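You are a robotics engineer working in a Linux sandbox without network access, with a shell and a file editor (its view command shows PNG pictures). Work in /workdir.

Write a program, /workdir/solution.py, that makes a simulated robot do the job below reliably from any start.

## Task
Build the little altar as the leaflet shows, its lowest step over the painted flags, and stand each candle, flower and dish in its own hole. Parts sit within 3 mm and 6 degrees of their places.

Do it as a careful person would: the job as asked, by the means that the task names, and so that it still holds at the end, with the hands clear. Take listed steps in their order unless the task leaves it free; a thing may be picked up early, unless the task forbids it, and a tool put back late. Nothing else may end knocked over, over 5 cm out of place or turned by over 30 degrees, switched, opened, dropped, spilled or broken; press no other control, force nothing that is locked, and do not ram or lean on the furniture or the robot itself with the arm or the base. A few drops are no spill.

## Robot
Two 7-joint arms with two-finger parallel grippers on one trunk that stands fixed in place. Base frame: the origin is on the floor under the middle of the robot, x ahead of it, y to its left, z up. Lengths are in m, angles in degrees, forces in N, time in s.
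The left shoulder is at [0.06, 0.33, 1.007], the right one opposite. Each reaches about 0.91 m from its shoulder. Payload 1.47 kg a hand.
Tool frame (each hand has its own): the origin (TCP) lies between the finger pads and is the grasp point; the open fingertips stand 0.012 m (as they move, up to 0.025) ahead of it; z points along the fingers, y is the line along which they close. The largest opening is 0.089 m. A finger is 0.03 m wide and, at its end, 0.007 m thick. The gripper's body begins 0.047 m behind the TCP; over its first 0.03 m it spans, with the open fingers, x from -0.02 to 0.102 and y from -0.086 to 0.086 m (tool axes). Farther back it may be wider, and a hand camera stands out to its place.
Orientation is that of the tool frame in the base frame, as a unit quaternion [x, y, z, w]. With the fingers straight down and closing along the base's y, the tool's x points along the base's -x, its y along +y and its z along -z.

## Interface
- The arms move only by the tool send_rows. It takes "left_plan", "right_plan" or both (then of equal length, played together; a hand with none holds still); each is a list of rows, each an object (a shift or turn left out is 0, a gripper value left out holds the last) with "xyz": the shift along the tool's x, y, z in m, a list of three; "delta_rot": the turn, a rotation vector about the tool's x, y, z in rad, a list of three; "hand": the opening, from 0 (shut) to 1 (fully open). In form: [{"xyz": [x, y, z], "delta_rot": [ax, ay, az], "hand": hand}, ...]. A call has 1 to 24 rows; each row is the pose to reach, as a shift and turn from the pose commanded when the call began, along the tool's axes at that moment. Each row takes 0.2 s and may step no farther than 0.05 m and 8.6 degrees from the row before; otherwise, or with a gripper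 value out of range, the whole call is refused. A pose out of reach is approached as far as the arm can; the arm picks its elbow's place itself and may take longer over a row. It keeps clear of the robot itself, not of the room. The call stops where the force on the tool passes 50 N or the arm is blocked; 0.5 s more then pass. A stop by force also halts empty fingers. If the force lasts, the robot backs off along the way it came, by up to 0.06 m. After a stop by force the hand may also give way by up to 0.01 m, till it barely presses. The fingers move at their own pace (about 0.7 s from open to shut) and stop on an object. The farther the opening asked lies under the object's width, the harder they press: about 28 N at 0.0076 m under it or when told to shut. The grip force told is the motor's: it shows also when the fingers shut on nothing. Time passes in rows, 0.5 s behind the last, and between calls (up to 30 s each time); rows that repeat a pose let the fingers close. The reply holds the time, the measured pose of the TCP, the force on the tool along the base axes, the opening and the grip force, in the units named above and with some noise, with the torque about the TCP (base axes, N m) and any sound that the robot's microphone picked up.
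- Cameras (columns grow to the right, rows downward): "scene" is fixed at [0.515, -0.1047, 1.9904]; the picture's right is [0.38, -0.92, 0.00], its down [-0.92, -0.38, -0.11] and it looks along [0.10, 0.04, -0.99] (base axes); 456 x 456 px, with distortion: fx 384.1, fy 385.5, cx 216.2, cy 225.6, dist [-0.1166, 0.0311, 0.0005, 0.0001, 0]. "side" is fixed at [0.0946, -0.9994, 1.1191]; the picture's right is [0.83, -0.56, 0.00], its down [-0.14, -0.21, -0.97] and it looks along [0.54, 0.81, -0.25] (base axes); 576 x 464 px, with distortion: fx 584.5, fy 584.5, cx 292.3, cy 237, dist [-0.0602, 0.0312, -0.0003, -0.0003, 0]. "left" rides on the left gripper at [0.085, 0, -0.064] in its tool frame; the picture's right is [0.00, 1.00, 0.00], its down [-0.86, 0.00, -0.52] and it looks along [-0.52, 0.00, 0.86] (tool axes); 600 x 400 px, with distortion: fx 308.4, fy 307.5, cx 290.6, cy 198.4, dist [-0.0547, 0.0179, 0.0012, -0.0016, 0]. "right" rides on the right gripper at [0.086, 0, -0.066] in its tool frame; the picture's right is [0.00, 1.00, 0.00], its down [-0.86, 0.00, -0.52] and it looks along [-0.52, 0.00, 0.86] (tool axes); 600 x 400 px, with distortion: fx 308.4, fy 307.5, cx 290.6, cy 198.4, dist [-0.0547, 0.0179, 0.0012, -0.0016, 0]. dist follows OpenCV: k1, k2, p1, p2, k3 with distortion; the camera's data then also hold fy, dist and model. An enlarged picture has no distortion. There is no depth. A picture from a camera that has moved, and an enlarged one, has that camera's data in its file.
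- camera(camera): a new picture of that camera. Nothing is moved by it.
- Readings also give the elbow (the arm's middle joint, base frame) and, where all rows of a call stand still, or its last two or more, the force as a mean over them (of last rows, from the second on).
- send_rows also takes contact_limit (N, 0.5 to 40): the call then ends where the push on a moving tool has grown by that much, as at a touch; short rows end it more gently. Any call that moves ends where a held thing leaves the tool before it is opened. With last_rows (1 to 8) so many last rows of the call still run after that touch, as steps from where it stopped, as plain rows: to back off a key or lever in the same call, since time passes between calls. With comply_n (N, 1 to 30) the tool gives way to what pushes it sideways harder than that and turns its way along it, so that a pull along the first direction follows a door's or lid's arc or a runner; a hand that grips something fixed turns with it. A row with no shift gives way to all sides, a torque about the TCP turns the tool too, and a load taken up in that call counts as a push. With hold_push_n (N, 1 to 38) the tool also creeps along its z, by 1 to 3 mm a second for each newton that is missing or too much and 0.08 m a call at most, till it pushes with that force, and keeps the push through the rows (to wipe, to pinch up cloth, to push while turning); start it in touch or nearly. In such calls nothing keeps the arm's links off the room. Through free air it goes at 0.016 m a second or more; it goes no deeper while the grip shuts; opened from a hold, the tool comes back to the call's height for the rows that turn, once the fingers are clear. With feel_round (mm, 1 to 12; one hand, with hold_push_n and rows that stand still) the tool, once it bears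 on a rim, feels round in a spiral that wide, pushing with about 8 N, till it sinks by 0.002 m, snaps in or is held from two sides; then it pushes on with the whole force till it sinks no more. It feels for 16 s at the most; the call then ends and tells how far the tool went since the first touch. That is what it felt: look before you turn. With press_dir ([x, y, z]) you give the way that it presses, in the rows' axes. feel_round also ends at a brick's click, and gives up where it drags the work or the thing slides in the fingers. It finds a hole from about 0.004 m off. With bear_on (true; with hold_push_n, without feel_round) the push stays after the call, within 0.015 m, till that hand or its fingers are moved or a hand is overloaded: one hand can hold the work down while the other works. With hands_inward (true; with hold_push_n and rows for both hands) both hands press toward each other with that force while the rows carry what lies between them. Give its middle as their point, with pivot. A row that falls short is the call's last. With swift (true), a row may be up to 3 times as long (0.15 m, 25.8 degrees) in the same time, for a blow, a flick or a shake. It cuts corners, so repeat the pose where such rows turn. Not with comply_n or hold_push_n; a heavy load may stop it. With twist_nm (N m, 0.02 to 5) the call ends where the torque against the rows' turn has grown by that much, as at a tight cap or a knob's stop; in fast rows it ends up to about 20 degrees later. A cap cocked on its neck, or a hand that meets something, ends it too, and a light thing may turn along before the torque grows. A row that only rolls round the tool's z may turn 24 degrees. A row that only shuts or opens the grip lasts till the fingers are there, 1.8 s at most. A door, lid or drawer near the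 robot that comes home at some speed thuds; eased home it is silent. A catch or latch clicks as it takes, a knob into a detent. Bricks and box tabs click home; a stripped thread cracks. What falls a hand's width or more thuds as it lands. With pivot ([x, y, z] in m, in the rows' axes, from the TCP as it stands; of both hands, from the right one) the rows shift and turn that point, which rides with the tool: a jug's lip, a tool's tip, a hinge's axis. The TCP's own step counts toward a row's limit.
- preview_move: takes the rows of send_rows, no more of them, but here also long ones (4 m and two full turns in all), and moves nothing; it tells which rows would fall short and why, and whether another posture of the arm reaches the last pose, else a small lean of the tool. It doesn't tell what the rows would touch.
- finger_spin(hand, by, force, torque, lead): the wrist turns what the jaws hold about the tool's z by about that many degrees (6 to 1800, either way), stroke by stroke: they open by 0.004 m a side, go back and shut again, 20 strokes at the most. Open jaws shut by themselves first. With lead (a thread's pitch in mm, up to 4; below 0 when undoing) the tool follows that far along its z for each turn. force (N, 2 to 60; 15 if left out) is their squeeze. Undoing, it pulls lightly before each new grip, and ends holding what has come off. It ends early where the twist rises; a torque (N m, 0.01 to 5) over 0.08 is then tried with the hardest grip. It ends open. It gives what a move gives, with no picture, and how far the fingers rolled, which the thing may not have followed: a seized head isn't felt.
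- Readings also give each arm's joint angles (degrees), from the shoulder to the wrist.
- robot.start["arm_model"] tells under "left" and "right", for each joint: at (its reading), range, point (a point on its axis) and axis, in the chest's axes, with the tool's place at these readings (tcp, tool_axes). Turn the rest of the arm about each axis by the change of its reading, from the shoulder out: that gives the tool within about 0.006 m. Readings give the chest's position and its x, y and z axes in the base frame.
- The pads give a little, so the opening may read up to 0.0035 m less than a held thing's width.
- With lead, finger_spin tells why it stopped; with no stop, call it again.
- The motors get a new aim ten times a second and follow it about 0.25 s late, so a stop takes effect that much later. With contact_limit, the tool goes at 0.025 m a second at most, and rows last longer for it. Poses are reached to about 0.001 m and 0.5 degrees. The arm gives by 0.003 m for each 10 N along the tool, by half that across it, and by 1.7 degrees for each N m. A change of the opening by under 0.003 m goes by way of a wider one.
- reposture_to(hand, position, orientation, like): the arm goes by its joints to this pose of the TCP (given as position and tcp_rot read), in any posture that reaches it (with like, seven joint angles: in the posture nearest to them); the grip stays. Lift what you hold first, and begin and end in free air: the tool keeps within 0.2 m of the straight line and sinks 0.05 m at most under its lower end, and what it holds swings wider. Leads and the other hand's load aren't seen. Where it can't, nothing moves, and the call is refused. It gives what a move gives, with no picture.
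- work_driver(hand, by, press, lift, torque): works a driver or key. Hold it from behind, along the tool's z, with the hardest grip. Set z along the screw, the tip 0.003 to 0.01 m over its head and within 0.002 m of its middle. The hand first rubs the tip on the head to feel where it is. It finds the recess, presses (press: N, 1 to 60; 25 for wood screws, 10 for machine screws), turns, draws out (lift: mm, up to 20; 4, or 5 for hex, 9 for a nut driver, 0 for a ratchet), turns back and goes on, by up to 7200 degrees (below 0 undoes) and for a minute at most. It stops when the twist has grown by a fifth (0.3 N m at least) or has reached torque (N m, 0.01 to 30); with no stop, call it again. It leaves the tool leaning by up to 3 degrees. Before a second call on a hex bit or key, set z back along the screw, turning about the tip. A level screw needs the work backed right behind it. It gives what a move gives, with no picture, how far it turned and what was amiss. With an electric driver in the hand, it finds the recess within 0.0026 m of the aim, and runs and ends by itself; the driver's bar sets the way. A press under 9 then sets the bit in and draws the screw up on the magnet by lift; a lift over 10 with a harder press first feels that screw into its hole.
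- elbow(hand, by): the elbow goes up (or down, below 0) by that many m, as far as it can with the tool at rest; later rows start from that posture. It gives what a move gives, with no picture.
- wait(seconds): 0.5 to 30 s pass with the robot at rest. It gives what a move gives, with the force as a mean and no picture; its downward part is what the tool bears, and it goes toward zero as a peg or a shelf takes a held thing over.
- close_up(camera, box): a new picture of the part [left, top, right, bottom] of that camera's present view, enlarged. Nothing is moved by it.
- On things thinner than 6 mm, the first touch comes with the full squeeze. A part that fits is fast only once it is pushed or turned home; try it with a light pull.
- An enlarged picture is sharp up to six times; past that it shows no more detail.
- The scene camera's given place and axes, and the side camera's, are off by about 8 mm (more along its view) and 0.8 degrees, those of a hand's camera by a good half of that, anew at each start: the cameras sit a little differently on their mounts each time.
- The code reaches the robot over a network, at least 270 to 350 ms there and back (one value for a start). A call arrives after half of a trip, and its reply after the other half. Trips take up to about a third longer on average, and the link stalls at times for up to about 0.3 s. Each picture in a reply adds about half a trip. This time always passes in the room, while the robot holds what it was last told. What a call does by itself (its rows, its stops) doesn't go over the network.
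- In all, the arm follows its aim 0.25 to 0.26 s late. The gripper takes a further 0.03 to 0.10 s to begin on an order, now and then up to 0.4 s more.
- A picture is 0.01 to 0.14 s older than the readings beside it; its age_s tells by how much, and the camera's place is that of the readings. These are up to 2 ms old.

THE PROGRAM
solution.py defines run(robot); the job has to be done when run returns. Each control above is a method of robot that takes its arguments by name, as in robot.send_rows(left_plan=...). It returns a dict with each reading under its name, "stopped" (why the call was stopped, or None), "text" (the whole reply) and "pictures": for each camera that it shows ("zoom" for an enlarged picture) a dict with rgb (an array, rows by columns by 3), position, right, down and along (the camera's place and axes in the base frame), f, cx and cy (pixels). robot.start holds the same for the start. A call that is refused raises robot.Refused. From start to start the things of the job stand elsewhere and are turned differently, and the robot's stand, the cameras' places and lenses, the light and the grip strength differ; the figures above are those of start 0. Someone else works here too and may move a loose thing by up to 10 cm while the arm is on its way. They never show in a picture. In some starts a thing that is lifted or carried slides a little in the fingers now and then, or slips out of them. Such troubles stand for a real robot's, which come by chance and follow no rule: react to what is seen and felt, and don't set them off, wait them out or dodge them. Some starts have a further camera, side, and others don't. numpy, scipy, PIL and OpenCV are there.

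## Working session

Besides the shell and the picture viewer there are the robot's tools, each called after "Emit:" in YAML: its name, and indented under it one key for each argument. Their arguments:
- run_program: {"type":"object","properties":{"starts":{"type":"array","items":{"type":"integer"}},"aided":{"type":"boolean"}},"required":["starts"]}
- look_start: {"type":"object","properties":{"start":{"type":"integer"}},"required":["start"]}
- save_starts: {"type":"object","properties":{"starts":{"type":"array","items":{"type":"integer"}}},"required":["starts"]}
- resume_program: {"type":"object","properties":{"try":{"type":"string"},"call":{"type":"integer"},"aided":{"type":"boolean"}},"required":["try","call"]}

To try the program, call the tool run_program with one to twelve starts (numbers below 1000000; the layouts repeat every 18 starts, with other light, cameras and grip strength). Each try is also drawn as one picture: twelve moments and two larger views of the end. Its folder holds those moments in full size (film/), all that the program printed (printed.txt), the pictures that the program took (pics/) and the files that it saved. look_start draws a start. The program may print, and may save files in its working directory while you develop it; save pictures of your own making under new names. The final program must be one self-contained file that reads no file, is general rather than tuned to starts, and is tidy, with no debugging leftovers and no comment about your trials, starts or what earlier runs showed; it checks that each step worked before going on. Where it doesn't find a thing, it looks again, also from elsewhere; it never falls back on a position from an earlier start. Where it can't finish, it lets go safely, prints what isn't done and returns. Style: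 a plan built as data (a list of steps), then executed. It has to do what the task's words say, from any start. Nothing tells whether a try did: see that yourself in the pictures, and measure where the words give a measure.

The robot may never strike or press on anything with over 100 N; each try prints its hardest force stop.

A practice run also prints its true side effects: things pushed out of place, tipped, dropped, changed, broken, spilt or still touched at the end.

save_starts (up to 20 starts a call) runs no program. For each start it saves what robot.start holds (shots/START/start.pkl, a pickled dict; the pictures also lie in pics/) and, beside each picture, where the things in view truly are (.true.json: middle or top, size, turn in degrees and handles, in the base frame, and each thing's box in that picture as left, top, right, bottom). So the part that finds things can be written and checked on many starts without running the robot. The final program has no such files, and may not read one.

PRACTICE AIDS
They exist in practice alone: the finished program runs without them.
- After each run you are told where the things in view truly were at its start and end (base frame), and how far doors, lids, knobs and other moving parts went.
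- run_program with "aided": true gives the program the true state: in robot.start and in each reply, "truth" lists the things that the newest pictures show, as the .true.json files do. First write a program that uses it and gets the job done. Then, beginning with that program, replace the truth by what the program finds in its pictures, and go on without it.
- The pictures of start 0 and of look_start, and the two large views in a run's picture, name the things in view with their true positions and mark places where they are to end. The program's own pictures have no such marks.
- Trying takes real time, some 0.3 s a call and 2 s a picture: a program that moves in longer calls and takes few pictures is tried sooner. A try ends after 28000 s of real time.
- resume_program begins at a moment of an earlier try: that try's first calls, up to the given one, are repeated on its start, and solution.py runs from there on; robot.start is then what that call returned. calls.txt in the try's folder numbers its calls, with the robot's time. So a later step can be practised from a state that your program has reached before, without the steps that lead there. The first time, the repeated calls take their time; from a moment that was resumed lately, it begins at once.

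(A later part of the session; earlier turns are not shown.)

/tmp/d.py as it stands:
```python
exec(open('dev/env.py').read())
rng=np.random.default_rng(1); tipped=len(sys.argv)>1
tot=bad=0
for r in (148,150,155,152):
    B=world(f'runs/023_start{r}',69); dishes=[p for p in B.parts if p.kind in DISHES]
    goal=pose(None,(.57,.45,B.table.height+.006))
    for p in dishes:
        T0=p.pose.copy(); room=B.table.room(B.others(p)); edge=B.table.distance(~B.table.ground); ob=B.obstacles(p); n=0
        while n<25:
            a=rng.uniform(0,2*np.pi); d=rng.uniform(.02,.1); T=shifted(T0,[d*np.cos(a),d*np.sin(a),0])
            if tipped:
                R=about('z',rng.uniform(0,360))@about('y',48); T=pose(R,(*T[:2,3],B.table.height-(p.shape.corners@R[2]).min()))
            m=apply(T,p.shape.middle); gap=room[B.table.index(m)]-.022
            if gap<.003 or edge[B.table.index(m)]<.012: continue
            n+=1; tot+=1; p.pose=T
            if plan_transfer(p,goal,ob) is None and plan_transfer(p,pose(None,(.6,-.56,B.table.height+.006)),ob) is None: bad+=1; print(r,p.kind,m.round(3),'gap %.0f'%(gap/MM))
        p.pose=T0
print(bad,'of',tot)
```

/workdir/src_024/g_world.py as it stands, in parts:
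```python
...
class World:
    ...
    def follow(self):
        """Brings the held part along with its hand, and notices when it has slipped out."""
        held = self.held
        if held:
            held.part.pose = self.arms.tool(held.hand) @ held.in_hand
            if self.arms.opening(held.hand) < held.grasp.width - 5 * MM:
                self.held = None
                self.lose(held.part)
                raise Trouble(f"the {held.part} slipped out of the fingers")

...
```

```bash
cd /workdir && cat src/b_shapes.py src/d_find.py
```

```text
# ---------------------------------------------------------------- solid models (sizes in mm)

def box(x, y, z, bevel=(0, 0)):
    """Corners of a box over three ranges; bevel chamfers its bottom and top."""
    levels = [(z[0], bevel[0]), (z[0] + bevel[0], 0), (z[1] - bevel[1], 0), (z[1], bevel[1])]
    return np.array([(a, b, h) for h, cut in levels
                     for a in (x[0] + cut, x[1] - cut) for b in (y[0] + cut, y[1] - cut)], float)


def circle(radius, y=0.0, count=24):
    angle = np.arange(count) * 2 * np.pi / count
    return np.c_[radius * np.cos(angle), y + radius * np.sin(angle)]


def rectangle(half_x, half_y, y=0.0):
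    return np.array([(half_x, y - half_y), (half_x, y + half_y), (-half_x, y + half_y), (-half_x, y - half_y)])


def lathe(*profile):
    """Corners of a round body given as (radius, height) pairs."""
    return np.vstack([np.c_[circle(r), np.full(24, z)] for r, z in profile])


def along(a, b, spacing):
    count = max(1, round(np.linalg.norm(b - a) / spacing))
    return a + (np.arange(count)[:, None] + 0.5) / count * (b - a)


def triangle(a, b, c):
    count = int(max(np.linalg.norm(b - a), np.linalg.norm(c - a)) / (5 * MM)) + 1
    u, v = (np.mgrid[:count, :count].reshape(2, -1, 1) + 1 / 3) / count
    return (a + u * (b - a) + v * (c - a))[(u + v)[:, 0] < 1]


def thinned(points, spacing):
    return points[np.unique((points / spacing).round(), axis=0, return_index=True)[1]]


class Solid:
    """A union of convex pieces that rays can hit."""

    def __init__(self, pieces):
        self.hulls = [ConvexHull(np.unique(p, axis=0) * MM) for p in pieces]
        self.planes = [np.unique(h.equations.round(7), axis=0) for h in self.hulls]
        self.corners = np.vstack([h.points for h in self.hulls])
        self.middle = (self.corners.min(0) + self.corners.max(0)) / 2
        self.radius = np.linalg.norm(self.corners - self.middle, axis=1).max()

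    def distance(self, points):
        """A lower bound of each point's distance from the solid; below 0 inside it."""
        return np.min([(points @ p[:, :3].T + p[:, 3]).max(1) for p in self.planes], axis=0)

    def first_hit(self, origin, directions):
        """How far each ray goes before it enters the solid."""
        hit = np.full(len(directions), np.inf)
        to_middle = self.middle - origin
        near = np.flatnonzero(to_middle @ to_middle - (directions @ to_middle) ** 2 < self.radius ** 2)
        for planes in self.planes if len(near) else ():
            rate = directions[near] @ planes[:, :3].T
            reach = -(planes[:, :3] @ origin + planes[:, 3]) / np.where(np.abs(rate) < 1e-9, 1e-9, rate)
            enter = np.where(rate <= -1e-9, reach, 0).max(1)
            leave = np.where(rate > -1e-9, reach, np.inf).min(1)
            hit[near] = np.minimum(hit[near], np.where(enter < leave, enter, np.inf))
        return hit


class Shape(Solid):
    """A solid with sample points along its edges, each with its direction and its two faces' normals.

    The first plain pieces don't have the part's colour; lumpy is the number of a piece whose real form
    follows the model only roughly.
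    """

    def __init__(self, pieces, holes=(), spacing=3.0, plain=0, lumpy=None):
        super().__init__(pieces)
        samples = []
        for number, hull in enumerate(self.hulls):
            for i, j in {(min(i, j), max(i, j)) for i, row in enumerate(hull.neighbors) for j in row}:
                a, b = hull.points[np.intersect1d(hull.simplices[i], hull.simplices[j])]
                first, second = hull.equations[[i, j], :3]
                if first @ second < 0.9995:
                    samples.append(self.sample(a, b, first, second, spacing, number))
        edges = np.vstack(samples)
        point, first, second = edges[:, :3], edges[:, 6:9], edges[:, 9:12]
        free = [self.distance(point + 0.4 * MM * a - 0.2 * MM * b) > 0 for a, b in ((first, second), (second, first))]
        samples = [edges[free[0] & free[1]]]
        for loop, face in itertools.product(holes, (1, -1)):
            height = (self.corners[:, 2] * face).max() * face
            loop = np.c_[loop * MM, np.full(len(loop), height)]
            for a, b in zip(loop, np.roll(loop, -1, axis=0)):
                samples.append(self.sample(a, b, face * UP, np.cross(UP, unit(b - a)), spacing, -1))
        edges = np.vstack(samples)
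        self.points, self.tangents, self.first, self.second = np.split(edges[:, :12], 4, axis=1)
        self.lengths, piece = edges[:, 12], edges[:, 13].astype(int)
        self.rim, self.lumpy = piece < 0, piece == lumpy
        self.painted = self.rim | (piece >= plain)
        self.sharp = (self.first * self.second).sum(1) < 0.5
        self.cloud = thinned(self.points, 4 * MM)
        faces = np.vstack([triangle(*hull.points[corners]) for hull in self.hulls for corners in hull.simplices])
        self.skin = np.vstack([self.cloud, thinned(faces, 7 * MM)])

    @staticmethod
    def sample(a, b, first, second, spacing, piece):
        points = along(a, b, spacing * MM)
        rest = np.r_[unit(b - a), first, second, np.linalg.norm(b - a) / len(points), piece]
        return np.c_[points, np.tile(rest, (len(points), 1))]


def step_shape(holes):
    slots = [rectangle(11.3, 4.3, y) for y in (-100, 100)]
    return Shape([box((-28, 28), (-135, 135), (0, 8))], slots + holes, 4.0)


def side_shape():
    pieces = [box((-70, 70), (-4, 4), (-18, 0), (1.5, 0))]
    for x, z in ((-60, 30), (0, 60), (60, 90)):
        pieces.append(box((x - 30, 90), (-4, 4), (z - 30, z)))
        pieces.append(box((x - 11, x + 11), (-4, 4), (z, z + 8), (0, 1.5)))
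    return Shape(pieces)


def arch_shape():
    angle = np.linspace(0, np.pi, 21)
    centre = np.c_[118 * np.cos(angle), 14 + 56 * np.sin(angle)]
    normal = unit(np.c_[56 * np.cos(angle), 118 * np.sin(angle)])
    cuts = [[(x, *(c + s * n)) for x in (-4, 4) for s in (-7.7, 7.5)] for c, n in zip(centre, normal)]
    blocks = [box((-9, 9), (y - 9, y + 9), (0, 14)) for y in (-118, 118)]
    return Shape(blocks + [np.array(a + b) for a, b in zip(cuts, cuts[1:])], spacing=4.0)


def dish_shape(*top):
    foot, cup = lathe((8.5, -6), (9.5, -5), (9.5, 0)), lathe((12.5, 0), (19.5, 6), (21.6, 13), (22, 20))
    return Shape([foot, cup, lathe(*top)])


PEG = lathe((2.5, -12), (4, -10.5), (4, 0))

# A part's origin is where it rests on its support; x runs from the altar's front to its back.
SHAPES = {
    "base": Shape([box((-105, 105), (-145, 145), (0, 22))], [rectangle(70.3, 4.3, y) for y in (-100, 100)], 4.0),
    "side": side_shape(),
    "purple step": step_shape([circle(9.8, y, 16) for y in (-68, 0, 68)]),
    "orange step": step_shape([circle(4.3, y, 12) for y in (-72, -24, 24, 72)]),
    "pink step": step_shape([circle(4.3, y, 12) for y in (-118, -60, 60, 118)] + [rectangle(4.3, 6.3)]),
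    "marigold": Shape([PEG, lathe((8.5, 0), (11, 6), (11, 16), (8, 22)),
                       lathe((9, 22), (14, 27), (15, 33), (13, 39), (6, 44))],
                      spacing=2.0, plain=2, lumpy=2),
    "cross": Shape([box((-4, 4), (-6, 6), (-12, 0), (1.5, 0)), box((-10, 10), (-14, 14), (0, 10)),
                    box((-4, 4), (-6, 6), (10, 98)), box((-4, 4), (-27, 27), (64, 76))], spacing=2.0),
    "post": Shape([PEG, lathe((8, 0), (8, 70)), lathe((4, 70), (4, 80.5), (2.5, 82))], spacing=2.0),
    "arch": arch_shape(),
    "candle": Shape([PEG, lathe((8.5, 0), (9.5, 2.8)), lathe((7, 3.25), (7, 45.8))], spacing=2.0, plain=2),
    "bowl": dish_shape((19.5, 20), (19.5, 20.7)),
    "pot": dish_shape((19, 20), (19, 24), (13, 27)),
}


def fingertip(opening):
    """How far the fingertips stand ahead of the TCP at an opening, both in mm."""
    return np.sqrt(55 ** 2 - (opening / 2 - 7.5) ** 2) - 29


def gripper_boxes(opening):
    """The gripper as boxes (lower and upper corner) in its tool frame, in m."""
    y, tip = opening / MM / 2, fingertip(opening / MM)
    link = 54 + 0.75 * y
    finger = [((-15, y, tip - 41), (15, y + 7, tip)),
              ((-9, y, tip - 56), (9, y + 13.5, tip - 8)),
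              ((-16, y + 6, tip - 62), (16, y + 25, tip - 38)),
              ((-16, min(y + 16, 45), tip - 92), (16, link, tip - 54))]
    mirrored = [((a[0], -b[1], a[2]), (b[0], -a[1], b[2])) for a, b in finger]
    body = [((-25, -51, -90), (25, 51, -47)), ((-50, -51, -260), (46, 51, -77)), ((0, -14, -100), (102, 14, -55))]
    return np.array(finger + mirrored + body, float) * MM


def gripper_solid(opening):
    """The gripper, a little enlarged, as a thing that hides others."""
    return Solid([box(*zip(a - 1.5, b + 1.5)) for a, b in gripper_boxes(opening)[:-1] / MM])


# ---------------------------------------------------------------- finding parts

# A colour is a line, from shade to glare, through (log red/green, log blue/green, log brightness), all
# taken relative to the table's colour; before the line stand its tolerances in hue and in brightness.
COLOURS = {
    "purple": (0.10, 0.6, [(0.2, 0.75, -0.6), (0.2, 1.02, 0.1), (-0.08, 0.5, 0.55)]),
    "pink": (0.10, 0.6, [(0.9, 0.55, -0.4), (0.8, 0.8, 0.35), (0.08, 0.38, 0.9)]),
    "orange": (0.08, 0.35, [(0.55, -1.2, -0.4), (0.43, -0.7, 0.1), (0.33, -0.25, 0.4), (0.03, 0.13, 0.9)]),
    "green": (0.12, 0.6, [(-1.0, -0.42, -0.4), (-0.55, -0.25, -0.4), (-0.7, -0.15, 0), (-0.38, 0.17, 0.6)]),
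    "blue": (0.12, 0.6, [(-0.35, 0.55, -0.7), (-0.57, 0.82, 0), (-0.35, 0.6, 0.5)]),
    "yellow": (0.09, 0.5, [(0.42, -1.15, -0.4), (0.26, -0.8, 0.25)]),
    "red": (0.09, 0.4, [(0.7, -0.3, -0.6), (0.5, -0.1, 0), (0.25, 0.05, 0.4)]),
    "white": (0.05, 0.25, [(-0.21, 0.22, 1.0), (-0.16, 0.18, 0.55), (-0.08, 0.08, 0.2)]),
    "cream": (0.06, 0.25, [(-0.21, 0.16, 1.0), (-0.1, -0.15, 0.65), (0.05, -0.5, 0)]),
    "wood": (0.05, 0.2, [(-0.16, 0.09, 0.85), (-0.14, 0.03, 0.55), (-0.08, -0.04, 0.25)]),
    "brown": (0.045, 0.25, [(-0.04, 0.16, 0), (0.04, 0.09, -0.25)]),
    "table": (0.04, 0.2, [(0, 0, 0.2), (0.02, -0.03, -0.4)]),
}


def likeness(colours, name, camera):
    """How well each pixel's colour fits the named one, 0 to 1."""
    hue, light, line = COLOURS[name]
    logs = np.log(colours / camera.table_colour + 0.03)
    scale = np.array([hue, hue, light], np.float32)
    x = np.stack([logs[..., 0] - logs[..., 1], logs[..., 2] - logs[..., 1], logs.mean(-1)], -1) / scale
    line = np.array(line, np.float32) / scale
    square = np.inf
    for a, b in zip(line, line[1:]):
        share = np.clip((x - a) @ (b - a) / ((b - a) @ (b - a)), 0, 1)
        square = np.minimum(square, ((x - a - share[..., None] * (b - a)) ** 2).sum(-1))
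    return np.exp(-0.5 * square).astype(np.float32)


def colour_map(view, name):
    if name not in view.maps:
        view.maps[name] = likeness(cv2.GaussianBlur(view.rgb, (0, 0), 0.7), name, view.camera)
    return view.maps[name]


def direction_map(view, blur):
    """The picture's edges as (cos, sin) of twice their normal's angle, widened by blur px."""
    if blur not in view.maps:
        logs = np.log(cv2.GaussianBlur(view.rgb, (0, 0), 0.7) + 20)
        gx, gy = (cv2.Sobel(logs, cv2.CV_32F, *order) / 8 for order in ((1, 0), (0, 1)))
        tensor = np.dstack([(gx * gx - gy * gy).sum(2), (2 * gx * gy).sum(2), (gx * gx + gy * gy).sum(2)])
        tensor = cv2.GaussianBlur(tensor, (0, 0), blur)
        view.maps[blur] = tensor[..., :2] / (tensor[..., 2:] + 0.004 / blur)
    return view.maps[blur]


def unclaimed(view, parts):
    """The pixels in which neither a gripper nor one of these parts is expected."""
    mask = np.ones(view.rgb.shape[:2], np.uint8)
    for solid, T in view.blockers + [(p.shape, p.pose) for p in parts]:
        for hull in solid.hulls:
            pixels, depth = view.project(apply(T, hull.points))
            if depth.min() > 0.01:
                cv2.fillConvexPoly(mask, cv2.convexHull(pixels.clip(-9999, 9999).round().astype(np.int32)), 0)
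    return mask > 0


def grain(part):
    """How closely a part's possible places must be tried."""
    return np.clip(part.shape.radius / 40, 1.5 * MM, 4 * MM)


def outline_scores(view, part, shifts, others=None):
    """How well a part's outline fits the view after each of some small shifts. others may hide it."""
    contour = Contour(view, part, others or (), whole=others is None)
    pick = np.flatnonzero(contour.outline)
    if len(pick) < 8:
        return np.zeros(len(shifts))
    length = contour.length[pick].cumsum()
    pick = pick[np.searchsorted(length, (np.arange(48) + 0.5) / 48 * length[-1])]
    normal, apart = contour.normals[pick], np.maximum(2.5 * MM * contour.scale[pick, None], 2)
    at = view.project(apply(part.pose, contour.local[pick]) + shifts[:, None])[0]
    twice = np.c_[normal[:, 0] ** 2 - normal[:, 1] ** 2, 2 * normal[:, 0] * normal[:, 1]]
    blur = int(np.clip(round(0.8 * grain(part) * np.median(contour.scale)), 1, 8))
    edge = np.maximum((sample(direction_map(view, blur), at) * twice).sum(2), 0)
    inside, outside = (sample(colour_map(view, part.colour), at + k * apart * normal) * contour.painted[pick]
                       for k in (-1, 1))
    inside = np.maximum(inside, contour.unsure[pick])
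    return (edge * (0.25 + 0.75 * inside) * (1 - 0.5 * outside) * view.contains(at)).mean(1)


def grid(first, second, reach, spacing):
    """Shifts in the plane of two directions."""
    steps = np.arange(-round(reach / spacing), round(reach / spacing) + 1) * spacing
    return (steps[:, None, None] * first + steps[:, None] * second).reshape(-1, 3)


def lock_on(views, part, poses, shifts, others=None):
    """Of some poses, each with each shift, the one at which the views together show the part best."""
    scored = []
    for T in poses:
        score = sum(outline_scores(view, replace(part, pose=T), shifts, others) for view in views)
        scored.append((score.max(), shifted(T, shifts[score.argmax()])))
    return max(scored, key=lambda entry: entry[0])[1]


def guesses(view, part, rests, known, near, radius, count):
    """The likeliest poses of a part in one view. rests: its possible poses, but for their x and y."""
    height = apply(rests[0], ANCHORS[part.kind])[2]
    scale = view.f / view.project(view.at_height(view.size[None] / 2, height))[1][0]
    stride = max(1, round(grain(part) * scale))
    coloured = (colour_map(view, part.colour) > 0.45) & unclaimed(view, known)
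    seeds = view.at_height(np.argwhere(coloured[::stride, ::stride])[:, ::-1] * stride, height)
    reach = np.min([np.linalg.norm((seeds - shoulder(hand))[:, :2], axis=1) for hand in HANDS], axis=0)
    seeds = seeds[(np.linalg.norm(seeds[:, :2] - near[:2], axis=1) < radius) & (reach < 0.87)]
    tiles, found = (seeds[:, :2] // 0.08) @ [1, 1000], []
    for tile, rest in itertools.product(np.unique(tiles), rests):
        places = (seeds[tiles == tile] - apply(rest, ANCHORS[part.kind])) * [1, 1, 0]
        score = outline_scores(view, replace(part, pose=shifted(rest, places.mean(0))), places - places.mean(0))
        for _ in range(3):
            best = score.argmax()
            found.append((score[best], shifted(rest, places[best])))
            score = np.where(np.linalg.norm(places - places[best], axis=1) < 0.02, 0, score)
    chosen = []
    for score, T in sorted(found, key=lambda guess: -guess[0]):
        if score > 0.12 and len(chosen) < count and not any(alike(part, T, other, 8 * MM) for other in chosen):
            chosen.append(T)
    return chosen


def alike(part, A, B, within):
    """Whether a part fills the same room at both poses."""
    points = apply(inverse(B) @ A, part.shape.cloud[::7])
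    return part.shape.distance(points).max() < within


# A point of each part whose pixel has the part's colour from any side.
ANCHORS = {kind: np.array(point) * MM for kind, point in {
    "base": (0, 0, 22), "side": (30, 0, 35), "purple step": (0, 34, 8), "orange step": (0, 0, 8),
    "pink step": (0, 30, 8), "marigold": (0, 0, 33), "cross": (0, 0, 70), "post": (0, 0, 60),
    "arch": (0, 0, 70), "candle": (0, 0, 38), "bowl": (0, 0, 20), "pot": (0, 0, 22)}.items()}


def commonest(colours):
    """The colour that most of these pixels share."""
    logs = np.log(colours + 2)
    x = np.c_[logs[:, 0] - logs[:, 1], logs[:, 2] - logs[:, 1], logs.mean(1) / 8] / 0.035
    tried = x[::max(1, len(x) // 150)]
    best = tried[np.argmax([(np.abs(x - t).max(1) < 1).sum() for t in tried])]
    return np.median(colours[np.abs(x - best).max(1) < 1.3], axis=0)


def resting(kind, level, lean=np.eye(3), sunk=False):
    """A part's poses, all the way round, when it leans like that and rests on a surface at that height."""
    shape = SHAPES[kind]
    height = level - (0 if sunk else (shape.corners @ lean[2]).min())
    upright = lean[2, 2] > 0.99 or lean[2, 2] < -0.99
    if upright and kind in ROUND:
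        return [pose(lean, (0, 0, height))]
    span = 180 if upright and kind != "side" else 360
    count = int(span * DEG * shape.radius / (9 * MM))
    return [pose(about("z", yaw) @ lean, (0, 0, height)) for yaw in np.linspace(-span / 2, span / 2, count, False)]


ROUND = ("marigold", "post", "candle", "bowl", "pot")


def search(part, views, rests, known, spread, near, radius, scouts=4, count=3):
    """Copies of a part, fitted wherever the first views (scouts) seem to show one; the best comes first."""
    tried, found = [], []
    shifts = grid(*np.eye(3)[:2], 0.25 * part.shape.radius, grain(part))
    for view in views[:scouts]:
        for T in guesses(view, part, rests, known, near, radius, count):
            T = lock_on(views, part, [T], shifts, known)
            if not any(alike(part, T, other, 3 * MM) for other in tried):
                trial = replace(part, pose=T)
                fit(views, [Body([trial], spread)], known, max(6 * MM, 0.07 * part.shape.radius))
                tried += [T, trial.pose]
                if not any(overlap(trial, other) for other in known):
                    found.append(trial)
    best = []
    for trial in sorted(found, key=lambda p: -p.support):
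        if not any(overlap(trial, other) for other in best):
            best.append(trial)
    return best


def overlap(a, b):
    """Whether two parts reach deep into each other."""
    if np.linalg.norm(a.middle - b.middle) > a.shape.radius + b.shape.radius:
        return False
    depth = b.shape.distance(apply(inverse(b.pose) @ a.pose, a.shape.cloud[a.shape.cloud[:, 2] >= 0]))
    return (depth < -2.5 * MM).mean() > 0.03 or (a.kind == b.kind and (depth < 3 * MM).mean() > 0.3)


def calibrate(views, landmarks, spread):
    """Finds how the views' cameras sit: matches each landmark in each view alone, then all together."""
    pinned = []
    for view, part in itertools.product(views, landmarks):
        if view.contains(view.project(part.cloud)[0]).mean() < 0.3:
            continue
        trial = replace(part, pose=lock_on([view], part, [part.pose], grid(*np.eye(3)[:2], 45 * MM, 3 * MM)))
        others = [other for other in landmarks if other is not part]
        found = fit([view], [Body([trial], spread(part) + doubt(5, 0.5))], others, 12 * MM)
        if trial.support > 0.55:
            found[0].pin(part)
            pinned += found
    cameras = list({view.camera for view in views})
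    solve(pinned, [Body([part], spread(part)) for part in landmarks], cameras, np.geomspace(60 * MM, 0.5 * MM, 12))
    return pinned
```

```bash
cd /workdir && grep -H "slipped out" runs/*/printed.txt | grep -v "^runs/015\|^runs/019" | grep Trouble | sed 's/printed.txt:Trouble in the step//; s/slipped out of the fingers//' ; for r in runs/019*; do echo $r; grep -E "DROP|TROUBLE|park" $r/log.txt | cut -c1-170; tail -1 $r/printed.txt; done; cat dev/state.py; cat dev/resume.py
```

```text
runs/020_start137/ mount: the pink step 
runs/020_start144/ mount: the orange step 
runs/020_start145/ mount: the purple step 
runs/021_start148/ mount: the purple step 
runs/024_start158/ mount: the wood side 
runs/024_start159/ mount: the orange step 
runs/024_start159/ mount: the orange step 
runs/024_start162/ mount: the purple step 
runs/024_start167/ mount: the wood side 
runs/024_start168/ mount: the purple step 
runs/019_start221
[65 p18 160s c83] park bowl [0.568 0.208 0.747] 0.0
[79 p19 193s c84] park bowl [ 0.568 -0.464  0.747] 0.0
[93 p20 222s c86] park pot [0.568 0.424 0.747] 0.0
[131 p25 311s c88] DROP 1 7 [ 0.773 -0.157  0.974]
[132 p25 312s c88] TROUBLE the wood side slipped out of the fingers 
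[148 p29 347s c156] TROUBLE the wood side can't be brought to a better place 
[162 p33 400s c172] TROUBLE the wood side can't be brought to a better place 
[175 p37 437s c189] TROUBLE the wood side can't be brought to a better place 
[188 p41 475s c205] TROUBLE the wood side can't be brought to a better place 
[202 p45 513s c218] TROUBLE the wood side can't be brought to a better place 
   mount wood side at (0, 100, 22)
runs/019_start222
[65 p18 162s c82] park bowl [ 0.58  -0.536  0.746] 0.0
[79 p19 200s c84] park bowl [0.58  0.244 0.746] 0.0
[92 p20 228s c85] park pot [0.58  0.436 0.746] 0.0
[131 p25 320s c87] DROP 1 4 [ 0.808 -0.207  0.962]
[132 p25 321s c87] TROUBLE the wood side slipped out of the fingers 
[148 p29 357s c163] TROUBLE the wood side can't be brought to a better place 
[164 p33 424s c179] TROUBLE the wood side can't be brought to a better place 
[178 p37 472s c197] TROUBLE the wood side can't be brought to a better place 
[192 p41 524s c210] TROUBLE the wood side can't be brought to a better place 
[206 p45 569s c224] TROUBLE the wood side can't be brought to a better place 
   mount wood side at (0, 100, 22)
runs/019_start223
[52 p14 136s c85] DROP 0 0 [ 0.849 -0.324  0.897]
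[53 p14 138s c85] TROUBLE the wood side slipped out of the fingers 
[88 p23 211s c95] park bowl [0.58  0.46  0.746] 0.0
[101 p24 245s c97] park bowl [ 0.568 -0.536  0.746] 0.0
[114 p25 277s c100] park pot [ 0.652 -0.548  0.746] 0.0
The altar is built.
runs/019_start224
[65 p18 162s c79] park bowl [ 0.568 -0.5    0.746] 0.0
[78 p19 192s c81] park bowl [0.568 0.436 0.746] 0.0
[92 p20 225s c83] park pot [ 0.652 -0.524  0.746] 0.0
[132 p25 318s c85] DROP 1 1 [ 0.83  -0.24   0.913]
[133 p25 320s c85] TROUBLE the wood side slipped out of the fingers 
The altar is built.
runs/019_start225
[65 p18 163s c88] park bowl [0.568 0.448 0.747] 0.0
[79 p19 198s c89] park bowl [ 0.568 -0.56   0.747] 0.0
[92 p20 228s c91] park pot [0.652 0.46  0.747] 0.0
[132 p25 323s c93] DROP 1 3 [ 0.817 -0.221  0.944]
[133 p25 325s c93] TROUBLE the wood side slipped out of the fingers 
[149 p29 362s c175] TROUBLE the wood side can't be brought to a better place 
[164 p33 428s c209] TROUBLE the wood side can't be brought to a better place 
[179 p37 494s c239] TROUBLE the wood side can't be brought to a better place 
[193 p41 558s c269] TROUBLE the wood side can't be brought to a better place 
[207 p45 621s c291] TROUBLE the wood side can't be brought to a better place 
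   mount wood side at (0, 100, 22)
runs/019_start226
[65 p18 158s c86] park bowl [0.58  0.46  0.746] 0.0
[78 p19 191s c89] park bowl [ 0.58  -0.452  0.746] 0.0
[91 p20 222s c90] park pot [ 0.7   -0.56   0.746] 0.0
[131 p25 319s c93] DROP 1 4 [ 0.795 -0.23   0.956]
[132 p25 320s c93] TROUBLE the wood side slipped out of the fingers 
[148 p29 356s c179] park side [ 0.676 -0.002  0.766] 63.38028169014087
The altar is built.
runs/019_start227
[52 p14 134s c78] DROP 0 1 [ 0.847 -0.32   0.916]
[53 p14 135s c78] TROUBLE the wood side slipped out of the fingers 
[88 p23 209s c90] park bowl [ 0.58  -0.452  0.746] 0.0
[102 p24 244s c91] park bowl [0.58  0.448 0.746] 0.0
[115 p25 274s c93] park pot [ 0.664 -0.452  0.746] 0.0
The altar is built.
runs/019_start228
[52 p14 137s c84] DROP 0 1 [ 0.852 -0.328  0.933]
[53 p14 139s c84] TROUBLE the wood side slipped out of the fingers 
[88 p23 215s c97] park bowl [0.628 0.472 0.746] 0.0
[102 p24 250s c99] park bowl [ 0.568 -0.56   0.746] 0.0
[115 p25 280s c101] park pot [ 0.652 -0.548  0.746] 0.0
The altar is built.
runs/019_start229
[52 p14 139s c79] DROP 0 1 [ 0.853 -0.324  0.904]
[53 p14 141s c79] TROUBLE the wood side slipped out of the fingers 
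[88 p23 239s c131] park bowl [0.568 0.472 0.746] 0.0
[101 p24 274s c135] park bowl [ 0.628 -0.536  0.746] 0.0
[114 p25 311s c139] park pot [0.652 0.472 0.746] 0.0
The altar is built.
runs/019_start230
[52 p14 135s c80] DROP 0 3 [ 0.848 -0.308  0.976]
[53 p14 136s c80] TROUBLE the wood side slipped out of the fingers 
[90 p23 217s c92] park bowl [0.568 0.436 0.746] 0.0
[104 p24 252s c93] park bowl [ 0.58  -0.548  0.746] 0.0
[118 p25 282s c95] park pot [ 0.664 -0.548  0.746] 0.0
The altar is built.
"""state.py RUNDIR CALL: replays and pickles the builder's world to RUNDIR/state_CALL.pkl"""
import sys, pickle
exec(open('dev/replay.py').read().split("def replay(")[0])
d,last=sys.argv[1],int(sys.argv[2])
exec(compile(open(d+'/solution.py').read(),d+'/solution.py','exec'))
DEV['echo']=True; note=lambda *a:None
_init=World.__init__
def init(self,robot): globals()['B']=self; _init(self,robot)
World.__init__=init
try: run(Replay(d,last))
except Done as e: print('done',e)
P=lambda p:(p.colour,p.kind,p.pose.copy(),p.sunk)
pickle.dump(dict(table=B.table.__dict__,parts=[P(p) for p in B.parts],lost=[P(p) for p in B.lost],base=B.parts.index(B.base),
  mounted=[((s.colour,s.kind,s.place),B.parts.index(p)) for s,p in B.mounted.items()],aims=B.arms.aims),open(f'{d}/state_{last}.pkl','wb'))

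# ---- DEV: replays a recorded try up to a call, then goes on with the live robot
exec(open('/workdir/dev/replay.py').read().split("def replay(")[0])
class Resumed:
    def __init__(s, robot):
        s.robot, s.old, s.Refused = robot, Replay('/workdir/runs/' + RESUME[0]), robot.Refused
        s.start = s.old.start
    def __getattr__(s, name):
        return getattr(s.old if s.old.i < RESUME[1] else s.robot, name)
_run = run
def run(robot): return _run(Resumed(robot))
```

```bash
cd /workdir && grep -H "slipped out" runs/01[0-46]*/log.txt runs/023*/log.txt | cut -c1-140; cat dev/fake.py
```

```text
runs/012_start14/log.txt:[149 p32 350s c82] TROUBLE the purple step slipped out of the fingers 
runs/012_start15/log.txt:[162 p35 392s c90] TROUBLE the orange step slipped out of the fingers 
runs/013_start106/log.txt:[318 p79 777s c179] TROUBLE the pink step slipped out of the fingers 
runs/013_start110/log.txt:[142 p30 336s c102] TROUBLE the purple step slipped out of the fingers 
runs/016_start126/log.txt:[154 p30 365s c56] TROUBLE the purple step slipped out of the fingers 
runs/016_start128/log.txt:[152 p30 365s c53] TROUBLE the purple step slipped out of the fingers 
runs/016_start207/log.txt:[174 p35 421s c60] TROUBLE the purple step slipped out of the fingers 
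"""Kinematic stand-in for the robot, to shake out logic errors offline. usage: fake.py start [events]"""
import sys, glob, os
src=''.join(open(f).read() for f in sorted(glob.glob('src/[a-z]_*.py')))+open('dev/hooks.py').read()
src=src.replace("        super().__init__(pieces)\n        samples = []","        super().__init__(pieces); self.holes=holes\n        samples = []")
open("/tmp/fake_src_%d.py"%os.getpid(),'w').write(src); exec(compile(src,"/tmp/fake_src_%d.py"%os.getpid(),'exec'))
exec(open('dev/vis.py').read())
TC=np.array([91,71,53.])
def rgb_of(name):
    line=COLOURS[name][2]; a,b,l=line[len(line)//2] if len(line)>2 else np.mean(line,0); g=l-(a+b)/3
    return np.clip((np.exp([g+a,g,g+b])-.03)*TC,0,255)
def faces(solid):
    if not hasattr(solid,'F'):
        solid.F=[]
        for k,(h,pl) in enumerate(zip(solid.hulls,solid.planes)):
            for p in pl:
                v=h.points[np.abs(h.points@p[:3]+p[3])<2e-6]
                if len(v)>2: solid.F.append((k,p,v))
    return solid.F
def render(T,f,c,size,items):
    S=2; W,H=size[0]*S,size[1]*S; f=f*S; c=(np.array(c)+.5)*S-.5
    im=np.full((H,W,3),170,np.float32); iz=np.zeros((H,W),np.float32); I=inverse(T)
    def poly(v,n,d,col,bias=1):
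        if v[:,2].min()<.01:
            hull=v[cv2.convexHull((v@np.linalg.svd(n[None])[2][1:].T).astype(np.float32),returnPoints=False)[:,0]]; out=[]
            for a,b in zip(hull,np.roll(hull,-1,0)):
                if a[2]>=.01: out.append(a)
                if (a[2]>=.01)!=(b[2]>=.01): out.append(a+(b-a)*(.01-a[2])/(b[2]-a[2]))
            if len(out)<3: return
            v=np.array(out)
        u=v[:,:2]/v[:,2:]*f+c; lo=np.maximum(u.min(0).astype(int)-1,0); hi=np.minimum(u.max(0).astype(int)+2,[W,H])
        if (hi<=lo).any(): return
        m=np.zeros((hi[1]-lo[1],hi[0]-lo[0]),np.uint8); cv2.fillPoly(m,[cv2.convexHull(((u-lo)*16).round().astype(np.int32))],1,8,4)
        z=-(n[0]*(np.arange(lo[0],hi[0])-c[0])/f+n[2]+n[1]*(np.arange(lo[1],hi[1])[:,None]-c[1])/f)/d
        z=np.clip(z,1/v[:,2].max(),1/v[:,2].min())*bias
        sl=np.s_[lo[1]:hi[1],lo[0]:hi[0]]; m=(m>0)&(z>iz[sl]); iz[sl][m]=z[m]; im[sl][m]=col
    for solid,P,name in items:
        M=I@P
        for k,p,v in faces(solid):
            n=M[:3,:3]@p[:3]; d=p[3]-n@M[:3,3]
            if d<=1e-5: continue
            nm=(120,105,100) if k<2 and str(name) in('white','blue','yellow') else name
            col=rgb_of(nm) if isinstance(nm,str) else np.array(nm,float); nw=P[:3,:3]@p[:3]
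            poly(apply(M,v),n,d,col*(.8+.2*nw[2]-.08*nw[0]+.04*nw[1]))
            if abs(p[2])>.999:
                for h in getattr(solid,'holes',()): poly(apply(M,np.c_[h*MM,np.full(len(h),v[0,2])]),n,d,col*.3,1.0005)
    im=cv2.GaussianBlur(cv2.resize(im,size,interpolation=cv2.INTER_AREA),(0,0),.6)
    return np.clip(im+np.random.randn(*im.shape)*2,0,255).astype(np.uint8)
class Fake:
    class Refused(Exception): pass
    def __init__(s,start,events=''):
        s.rng=np.random.default_rng(start); s.events=dict(e.split('=') for e in events.split(',') if e)
        st=pickle.load(open(f'shots/{start%18}/start.pkl','rb')); s.st=st; s.clock=0
        s.T={h:pose(Rotation.from_quat(st[h+'_tcp_rot']).as_matrix(),st[h+'_position']) for h in HANDS}; s.w={h:.089 for h in HANDS}
        s.lens={k:View(p,Camera()) for k,p in st['pictures'].items()}
        s.eye={h:inverse(s.T[h])@s.lens[h].given for h in HANDS}
        s.err={k:moved(pose(),s.rng.normal(size=6)*np.r_[[.004]*3,[.4*DEG]*3]) for k in s.lens}
        s.P=[Part(*p) for p in pickle.load(open(f'dev/cal{start}.pkl','rb'))[1]]; s.base=s.P[0]; s.on=[]
        dz=.74-s.base.pose[2,3]
        for p in s.P:
            p.pose[2,3]+=dz
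            if 'step' not in p.kind: p.pose=pose(about('z',heading(p.pose)),(*p.pose[:2,3],.74+[k[3] for k in KIT if k[1]==p.kind][0]*MM))
        B=lambda x,y,z,c:(Solid([box(x,y,z)]),pose(),c)
        s.fix=[B((530,1150),(-640,590),(700,740),TC),B((575,715),(-390,-250),(740,756),(140,115,85)),B((765,925),(-340,-260),(740,760),(95,75,48)),
               B((654,662),(145,385),(740,752),(150,125,95)),B((818,826),(145,385),(740,752),(150,125,95)),B((940,1130),(-250,200),(740,741),(220,220,215))]
        s.flag=Solid([box((-105.3,-105),(-120,120),(8,16))]); s.held={}; s.slots=[a[1] for a in PLAN if a[0]=='mount']; s.start=s.reply(); s.start['pictures']=st['pictures']; s.grips=0
    def reply(s,stopped=None,text=''):
        r=dict(stopped=stopped,text=text,pictures={},clock=s.clock)
        for h in HANDS: r.update({h+'_position':s.T[h][:3,3].tolist(),h+'_tcp_rot':Rotation.from_matrix(s.T[h][:3,:3]).as_quat().tolist(),h+'_grip_width':s.w[h],h+'_joint angles':Posture(h,s.T[h]).joints.tolist(),h+'_contact_force':[0,0,0]})
        return r
    def wait(s,seconds): s.clock+=seconds; return s.reply()
    def elbow(s,hand,by): return s.reply()
    def reposture_to(s,hand,position,orientation,like):
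        s.clock+=3; s.T[hand]=pose(Rotation.from_quat(orientation).as_matrix(),position)
        if hand in s.held: s.held[hand][0].pose=s.T[hand]@s.held[hand][1]
        return s.reply()
    def close_up(s,camera,box):
        L=s.lens[camera]; G=s.T[camera]@s.eye[camera] if camera in HANDS else L.given; k=L.size[0]/(box[2]-box[0]); c=(L.centre-box[:2])*k
        assert box[0]>=0 and box[1]>=0 and box[2]<=L.size[0] and box[3]<=L.size[1]
        items=s.fix+[(p.shape,p.pose,p.colour) for p in s.P]+[(s.flag,s.base.pose,(200,30,120))]+[(Solid([globals()['box'](*zip(a,b)) for a,b in gripper_boxes(s.w[h])[:-1]/MM]),s.T[h],(40,38,36)) for h in HANDS]
        r=s.reply(); r['pictures']={'zoom':dict(rgb=render(G@s.err[camera],L.f*k,c,tuple(int(v) for v in L.size),items),f=L.f*k,cx=c[0],cy=c[1],position=G[:3,3],right=G[:3,0],down=G[:3,1],along=G[:3,2])}
        return r
    def seat_of(s,p):
        c=[nearest_alike(p.kind,s.base.pose@pose(None,np.array(sl.place)*MM),p.pose) for sl in s.slots if sl.kind==p.kind]
        return min(c,key=lambda T:np.linalg.norm(T[:3,3]-p.pose[:3,3])) if c else None
    def fingers(s,h,w):
        if h in s.held:
            if w>s.w[h]:
                p=s.held.pop(h)[0]; T=s.seat_of(p); d=difference(p.pose,T)
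                if np.linalg.norm(d[:3])<.003:
                    if p not in s.on: s.on.append(p); print('   fake: seated',p.kind,change(p.pose,T))
                    p.pose=T
                else: print('   fake: released',p.kind,p.pose[:3,3],'tilt %.0f'%tilt(p.pose))
                s.w[h]=w
            return
        if w<s.w[h]:
            for p in s.P:
                q=apply(inverse(s.T[h]),p.skin); q=q[(np.abs(q[:,0])<.015)&(q[:,2]<.023)&(q[:,2]>-.016)&(np.abs(q[:,1])<s.w[h]/2+.001)]
                if len(q) and np.ptp(q[:,1])>max(w,.002):
                    off=(q[:,1].max()+q[:,1].min())/2; s.w[h]=np.ptp(q[:,1]); G=shifted(inverse(s.T[h])@p.pose,[0,-off*(p not in s.on),0]); s.held[h]=(p,G); s.grips+=1; s.rows=0
                    print('   fake: gripped',p.kind,'off %.1f'%(off/MM)); return
        s.w[h]=w
    def event(s,h):
        e=s.events.get(str(s.grips))
        if h not in s.held or not e: return
        s.rows+=1; kind,n,*a=e.split(':'); a=[float(v) for v in a]
        if s.rows!=int(n): return
        p,G=s.held[h]
        if kind=='slide': s.held[h]=(p,pose(about('y',a[2]),(a[0]*MM,0,a[1]*MM))@G); print('   fake: SLIDE')
        if kind=='move': q=s.P[int(a[0])]; D=moved(q.pose,np.r_[a[1]*MM,a[2]*MM,0,0,0,a[3]*DEG])@inverse(q.pose); print('   fake: MOVE',q.kind); [setattr(r,'pose',D@r.pose) for r in [q]+(s.on if q is s.base else [])]
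        if kind=='drop':
            R=about('z',a[2])@about('y',a[3])@about('x',a[4] if len(a)>4 else 0); p.pose=pose(R,(a[0],a[1],.74-(p.shape.corners@R[2]).min())); del s.held[h]; s.w[h]=0; print('   fake: DROP',p.kind); return 'the held thing left the tool'
    def lagged(s,h,poses):
        p,G=s.held.get(h,(None,None)); others=[q for q in s.P if q is not p]; pts=np.vstack([q.skin for q in others]); own=np.concatenate([[q.kind]*len(q.shape.skin) for q in others]); tree=cKDTree(pts)
        T=poses[0]; worst=[(1,''),(1,'')]; b=gripper_boxes(s.w[h]); first=None
        for A,B in zip(poses,poses[1:]):
            for f in (.25,.5,.75,1):
                T=moved(T,difference(moved(A,f*difference(B,A)),T)*.05/.25)
                if np.linalg.norm((T-poses[0])[:2,3])<.012: continue
                x=apply(inverse(T),pts); m=np.linalg.norm(x,axis=1)<.2
                if m.any(): g=np.maximum(b[:,:1]-x[m],x[m]-b[:,1:]).max(2).min(0); worst[0]=min(worst[0],(g.min(),own[m][g.argmin()]))
                if p: d,i=tree.query(apply(T@G,p.shape.cloud)); worst[1]=min(worst[1],(d.min(),p.kind+'/'+own[i[d.argmin()]]))
        if min(worst)[0]<.014: print('   fake: LAG gripper %.0f %s load %.0f %s'%(worst[0][0]/MM,worst[0][1],worst[1][0]/MM,worst[1][1]))
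    def send_rows(s,left_plan=None,right_plan=None,contact_limit=None,**kw):
        h='left' if left_plan else 'right'; rows=left_plan or right_plan; O=s.T[h]; last=pose(); assert 1<=len(rows)<=24
        for r in rows:
            D=pose(turn(r['delta_rot']),r['xyz']); d=difference(D,last); last=D
            if np.linalg.norm(d[:3])>.05 or np.linalg.norm(d[3:])>8.6*DEG: raise s.Refused('step too long %s'%d)
        s.clock+=.9; text=''
        if os.environ.get('LAG') and not contact_limit and 'hold_push_n' not in kw and len(rows)>3: s.lagged(h,[O]+[O@pose(turn(r['delta_rot']),r['xyz']) for r in rows])
        for r in rows:
            T=O@pose(turn(r['delta_rot']),r['xyz']); s.clock+=.2
            if not Posture(h,T).spare>0: print('   fake: OUT OF REACH',h,describe(h,T)); return s.reply(None,'out of reach')
            if 'hand' in r: s.fingers(h,r['hand']*.089)
            before=s.T[h]; s.T[h]=T; e=s.event(h)
            if e: return s.reply(e)
            p=None
            if h in s.held:
                p,G=s.held[h]; N=T@G
                if p in s.on and N[2,3]-p.pose[2,3]<.002:
                    N=pose(about('z',heading(N)),(*N[:2,3],p.pose[2,3])); D=N@inverse(p.pose)
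                    for q in [s.base]+s.on: q.pose=D@q.pose
                else:
                    if p in s.on: s.on.remove(p)
                    down=T[2,3]<before[2,3]-1e-5; p.pose=N; S=s.seat_of(p); floor=.74+N[2,3]-p.cloud[:,2].min()
                    if np.linalg.norm((S-N)[:2,3])<.02:
                        ends=p.shape.cloud[p.shape.cloud[:,2]<p.shape.cloud[:,2].min()+.001]
                        floor=S[2,3]+(DEPTH[p.kind] if np.linalg.norm((apply(S,ends)-apply(N,ends))[:,:2],axis=1).max()>.0018 else 0)
                    if down and N[2,3]<floor:
                        s.T[h]=shifted(T,(floor-N[2,3])*UP); p.pose=s.T[h]@G
                        if not contact_limit: print('   fake: CRASH load',p.kind)
                        return s.reply('touch')
                    for q in s.P:
                        if q is not p and not contact_limit and overlap(p,q): print('   fake: load hits',q.kind)
            for q in s.P:
                if q is not p and np.linalg.norm(q.middle-T[:3,3])<.3:
                    x=apply(inverse(T),q.skin); b=gripper_boxes(s.w[h])
                    g=np.maximum(b[:,:1]-x,x-b[:,1:]).max(2).min()
                    if g<-.0005:
                        print('   fake: gripper hits',q.kind,'%.1f'%(g/MM))
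                        if contact_limit: s.T[h]=before; return s.reply('touch')
            a=arms_apart(arm_balls('left',s.T['left']),arm_balls('right',s.T['right']))
            if a<0: print('   fake: ARMS %.0f'%(a/MM))
        return s.reply()
if __name__=='__main__':
    DEV['echo']=True; K=[]; DEV['keep']=lambda tag,views,parts:K.extend(overlay(v,parts,up=1) for v in views)
    F=Fake(int(sys.argv[1]),sys.argv[2] if len(sys.argv)>2 else '')
    try: run(F)
    finally:
        if K: sheet(K[-12:],'v/a.png',3)
        print(len(F.on),'mounted')
```

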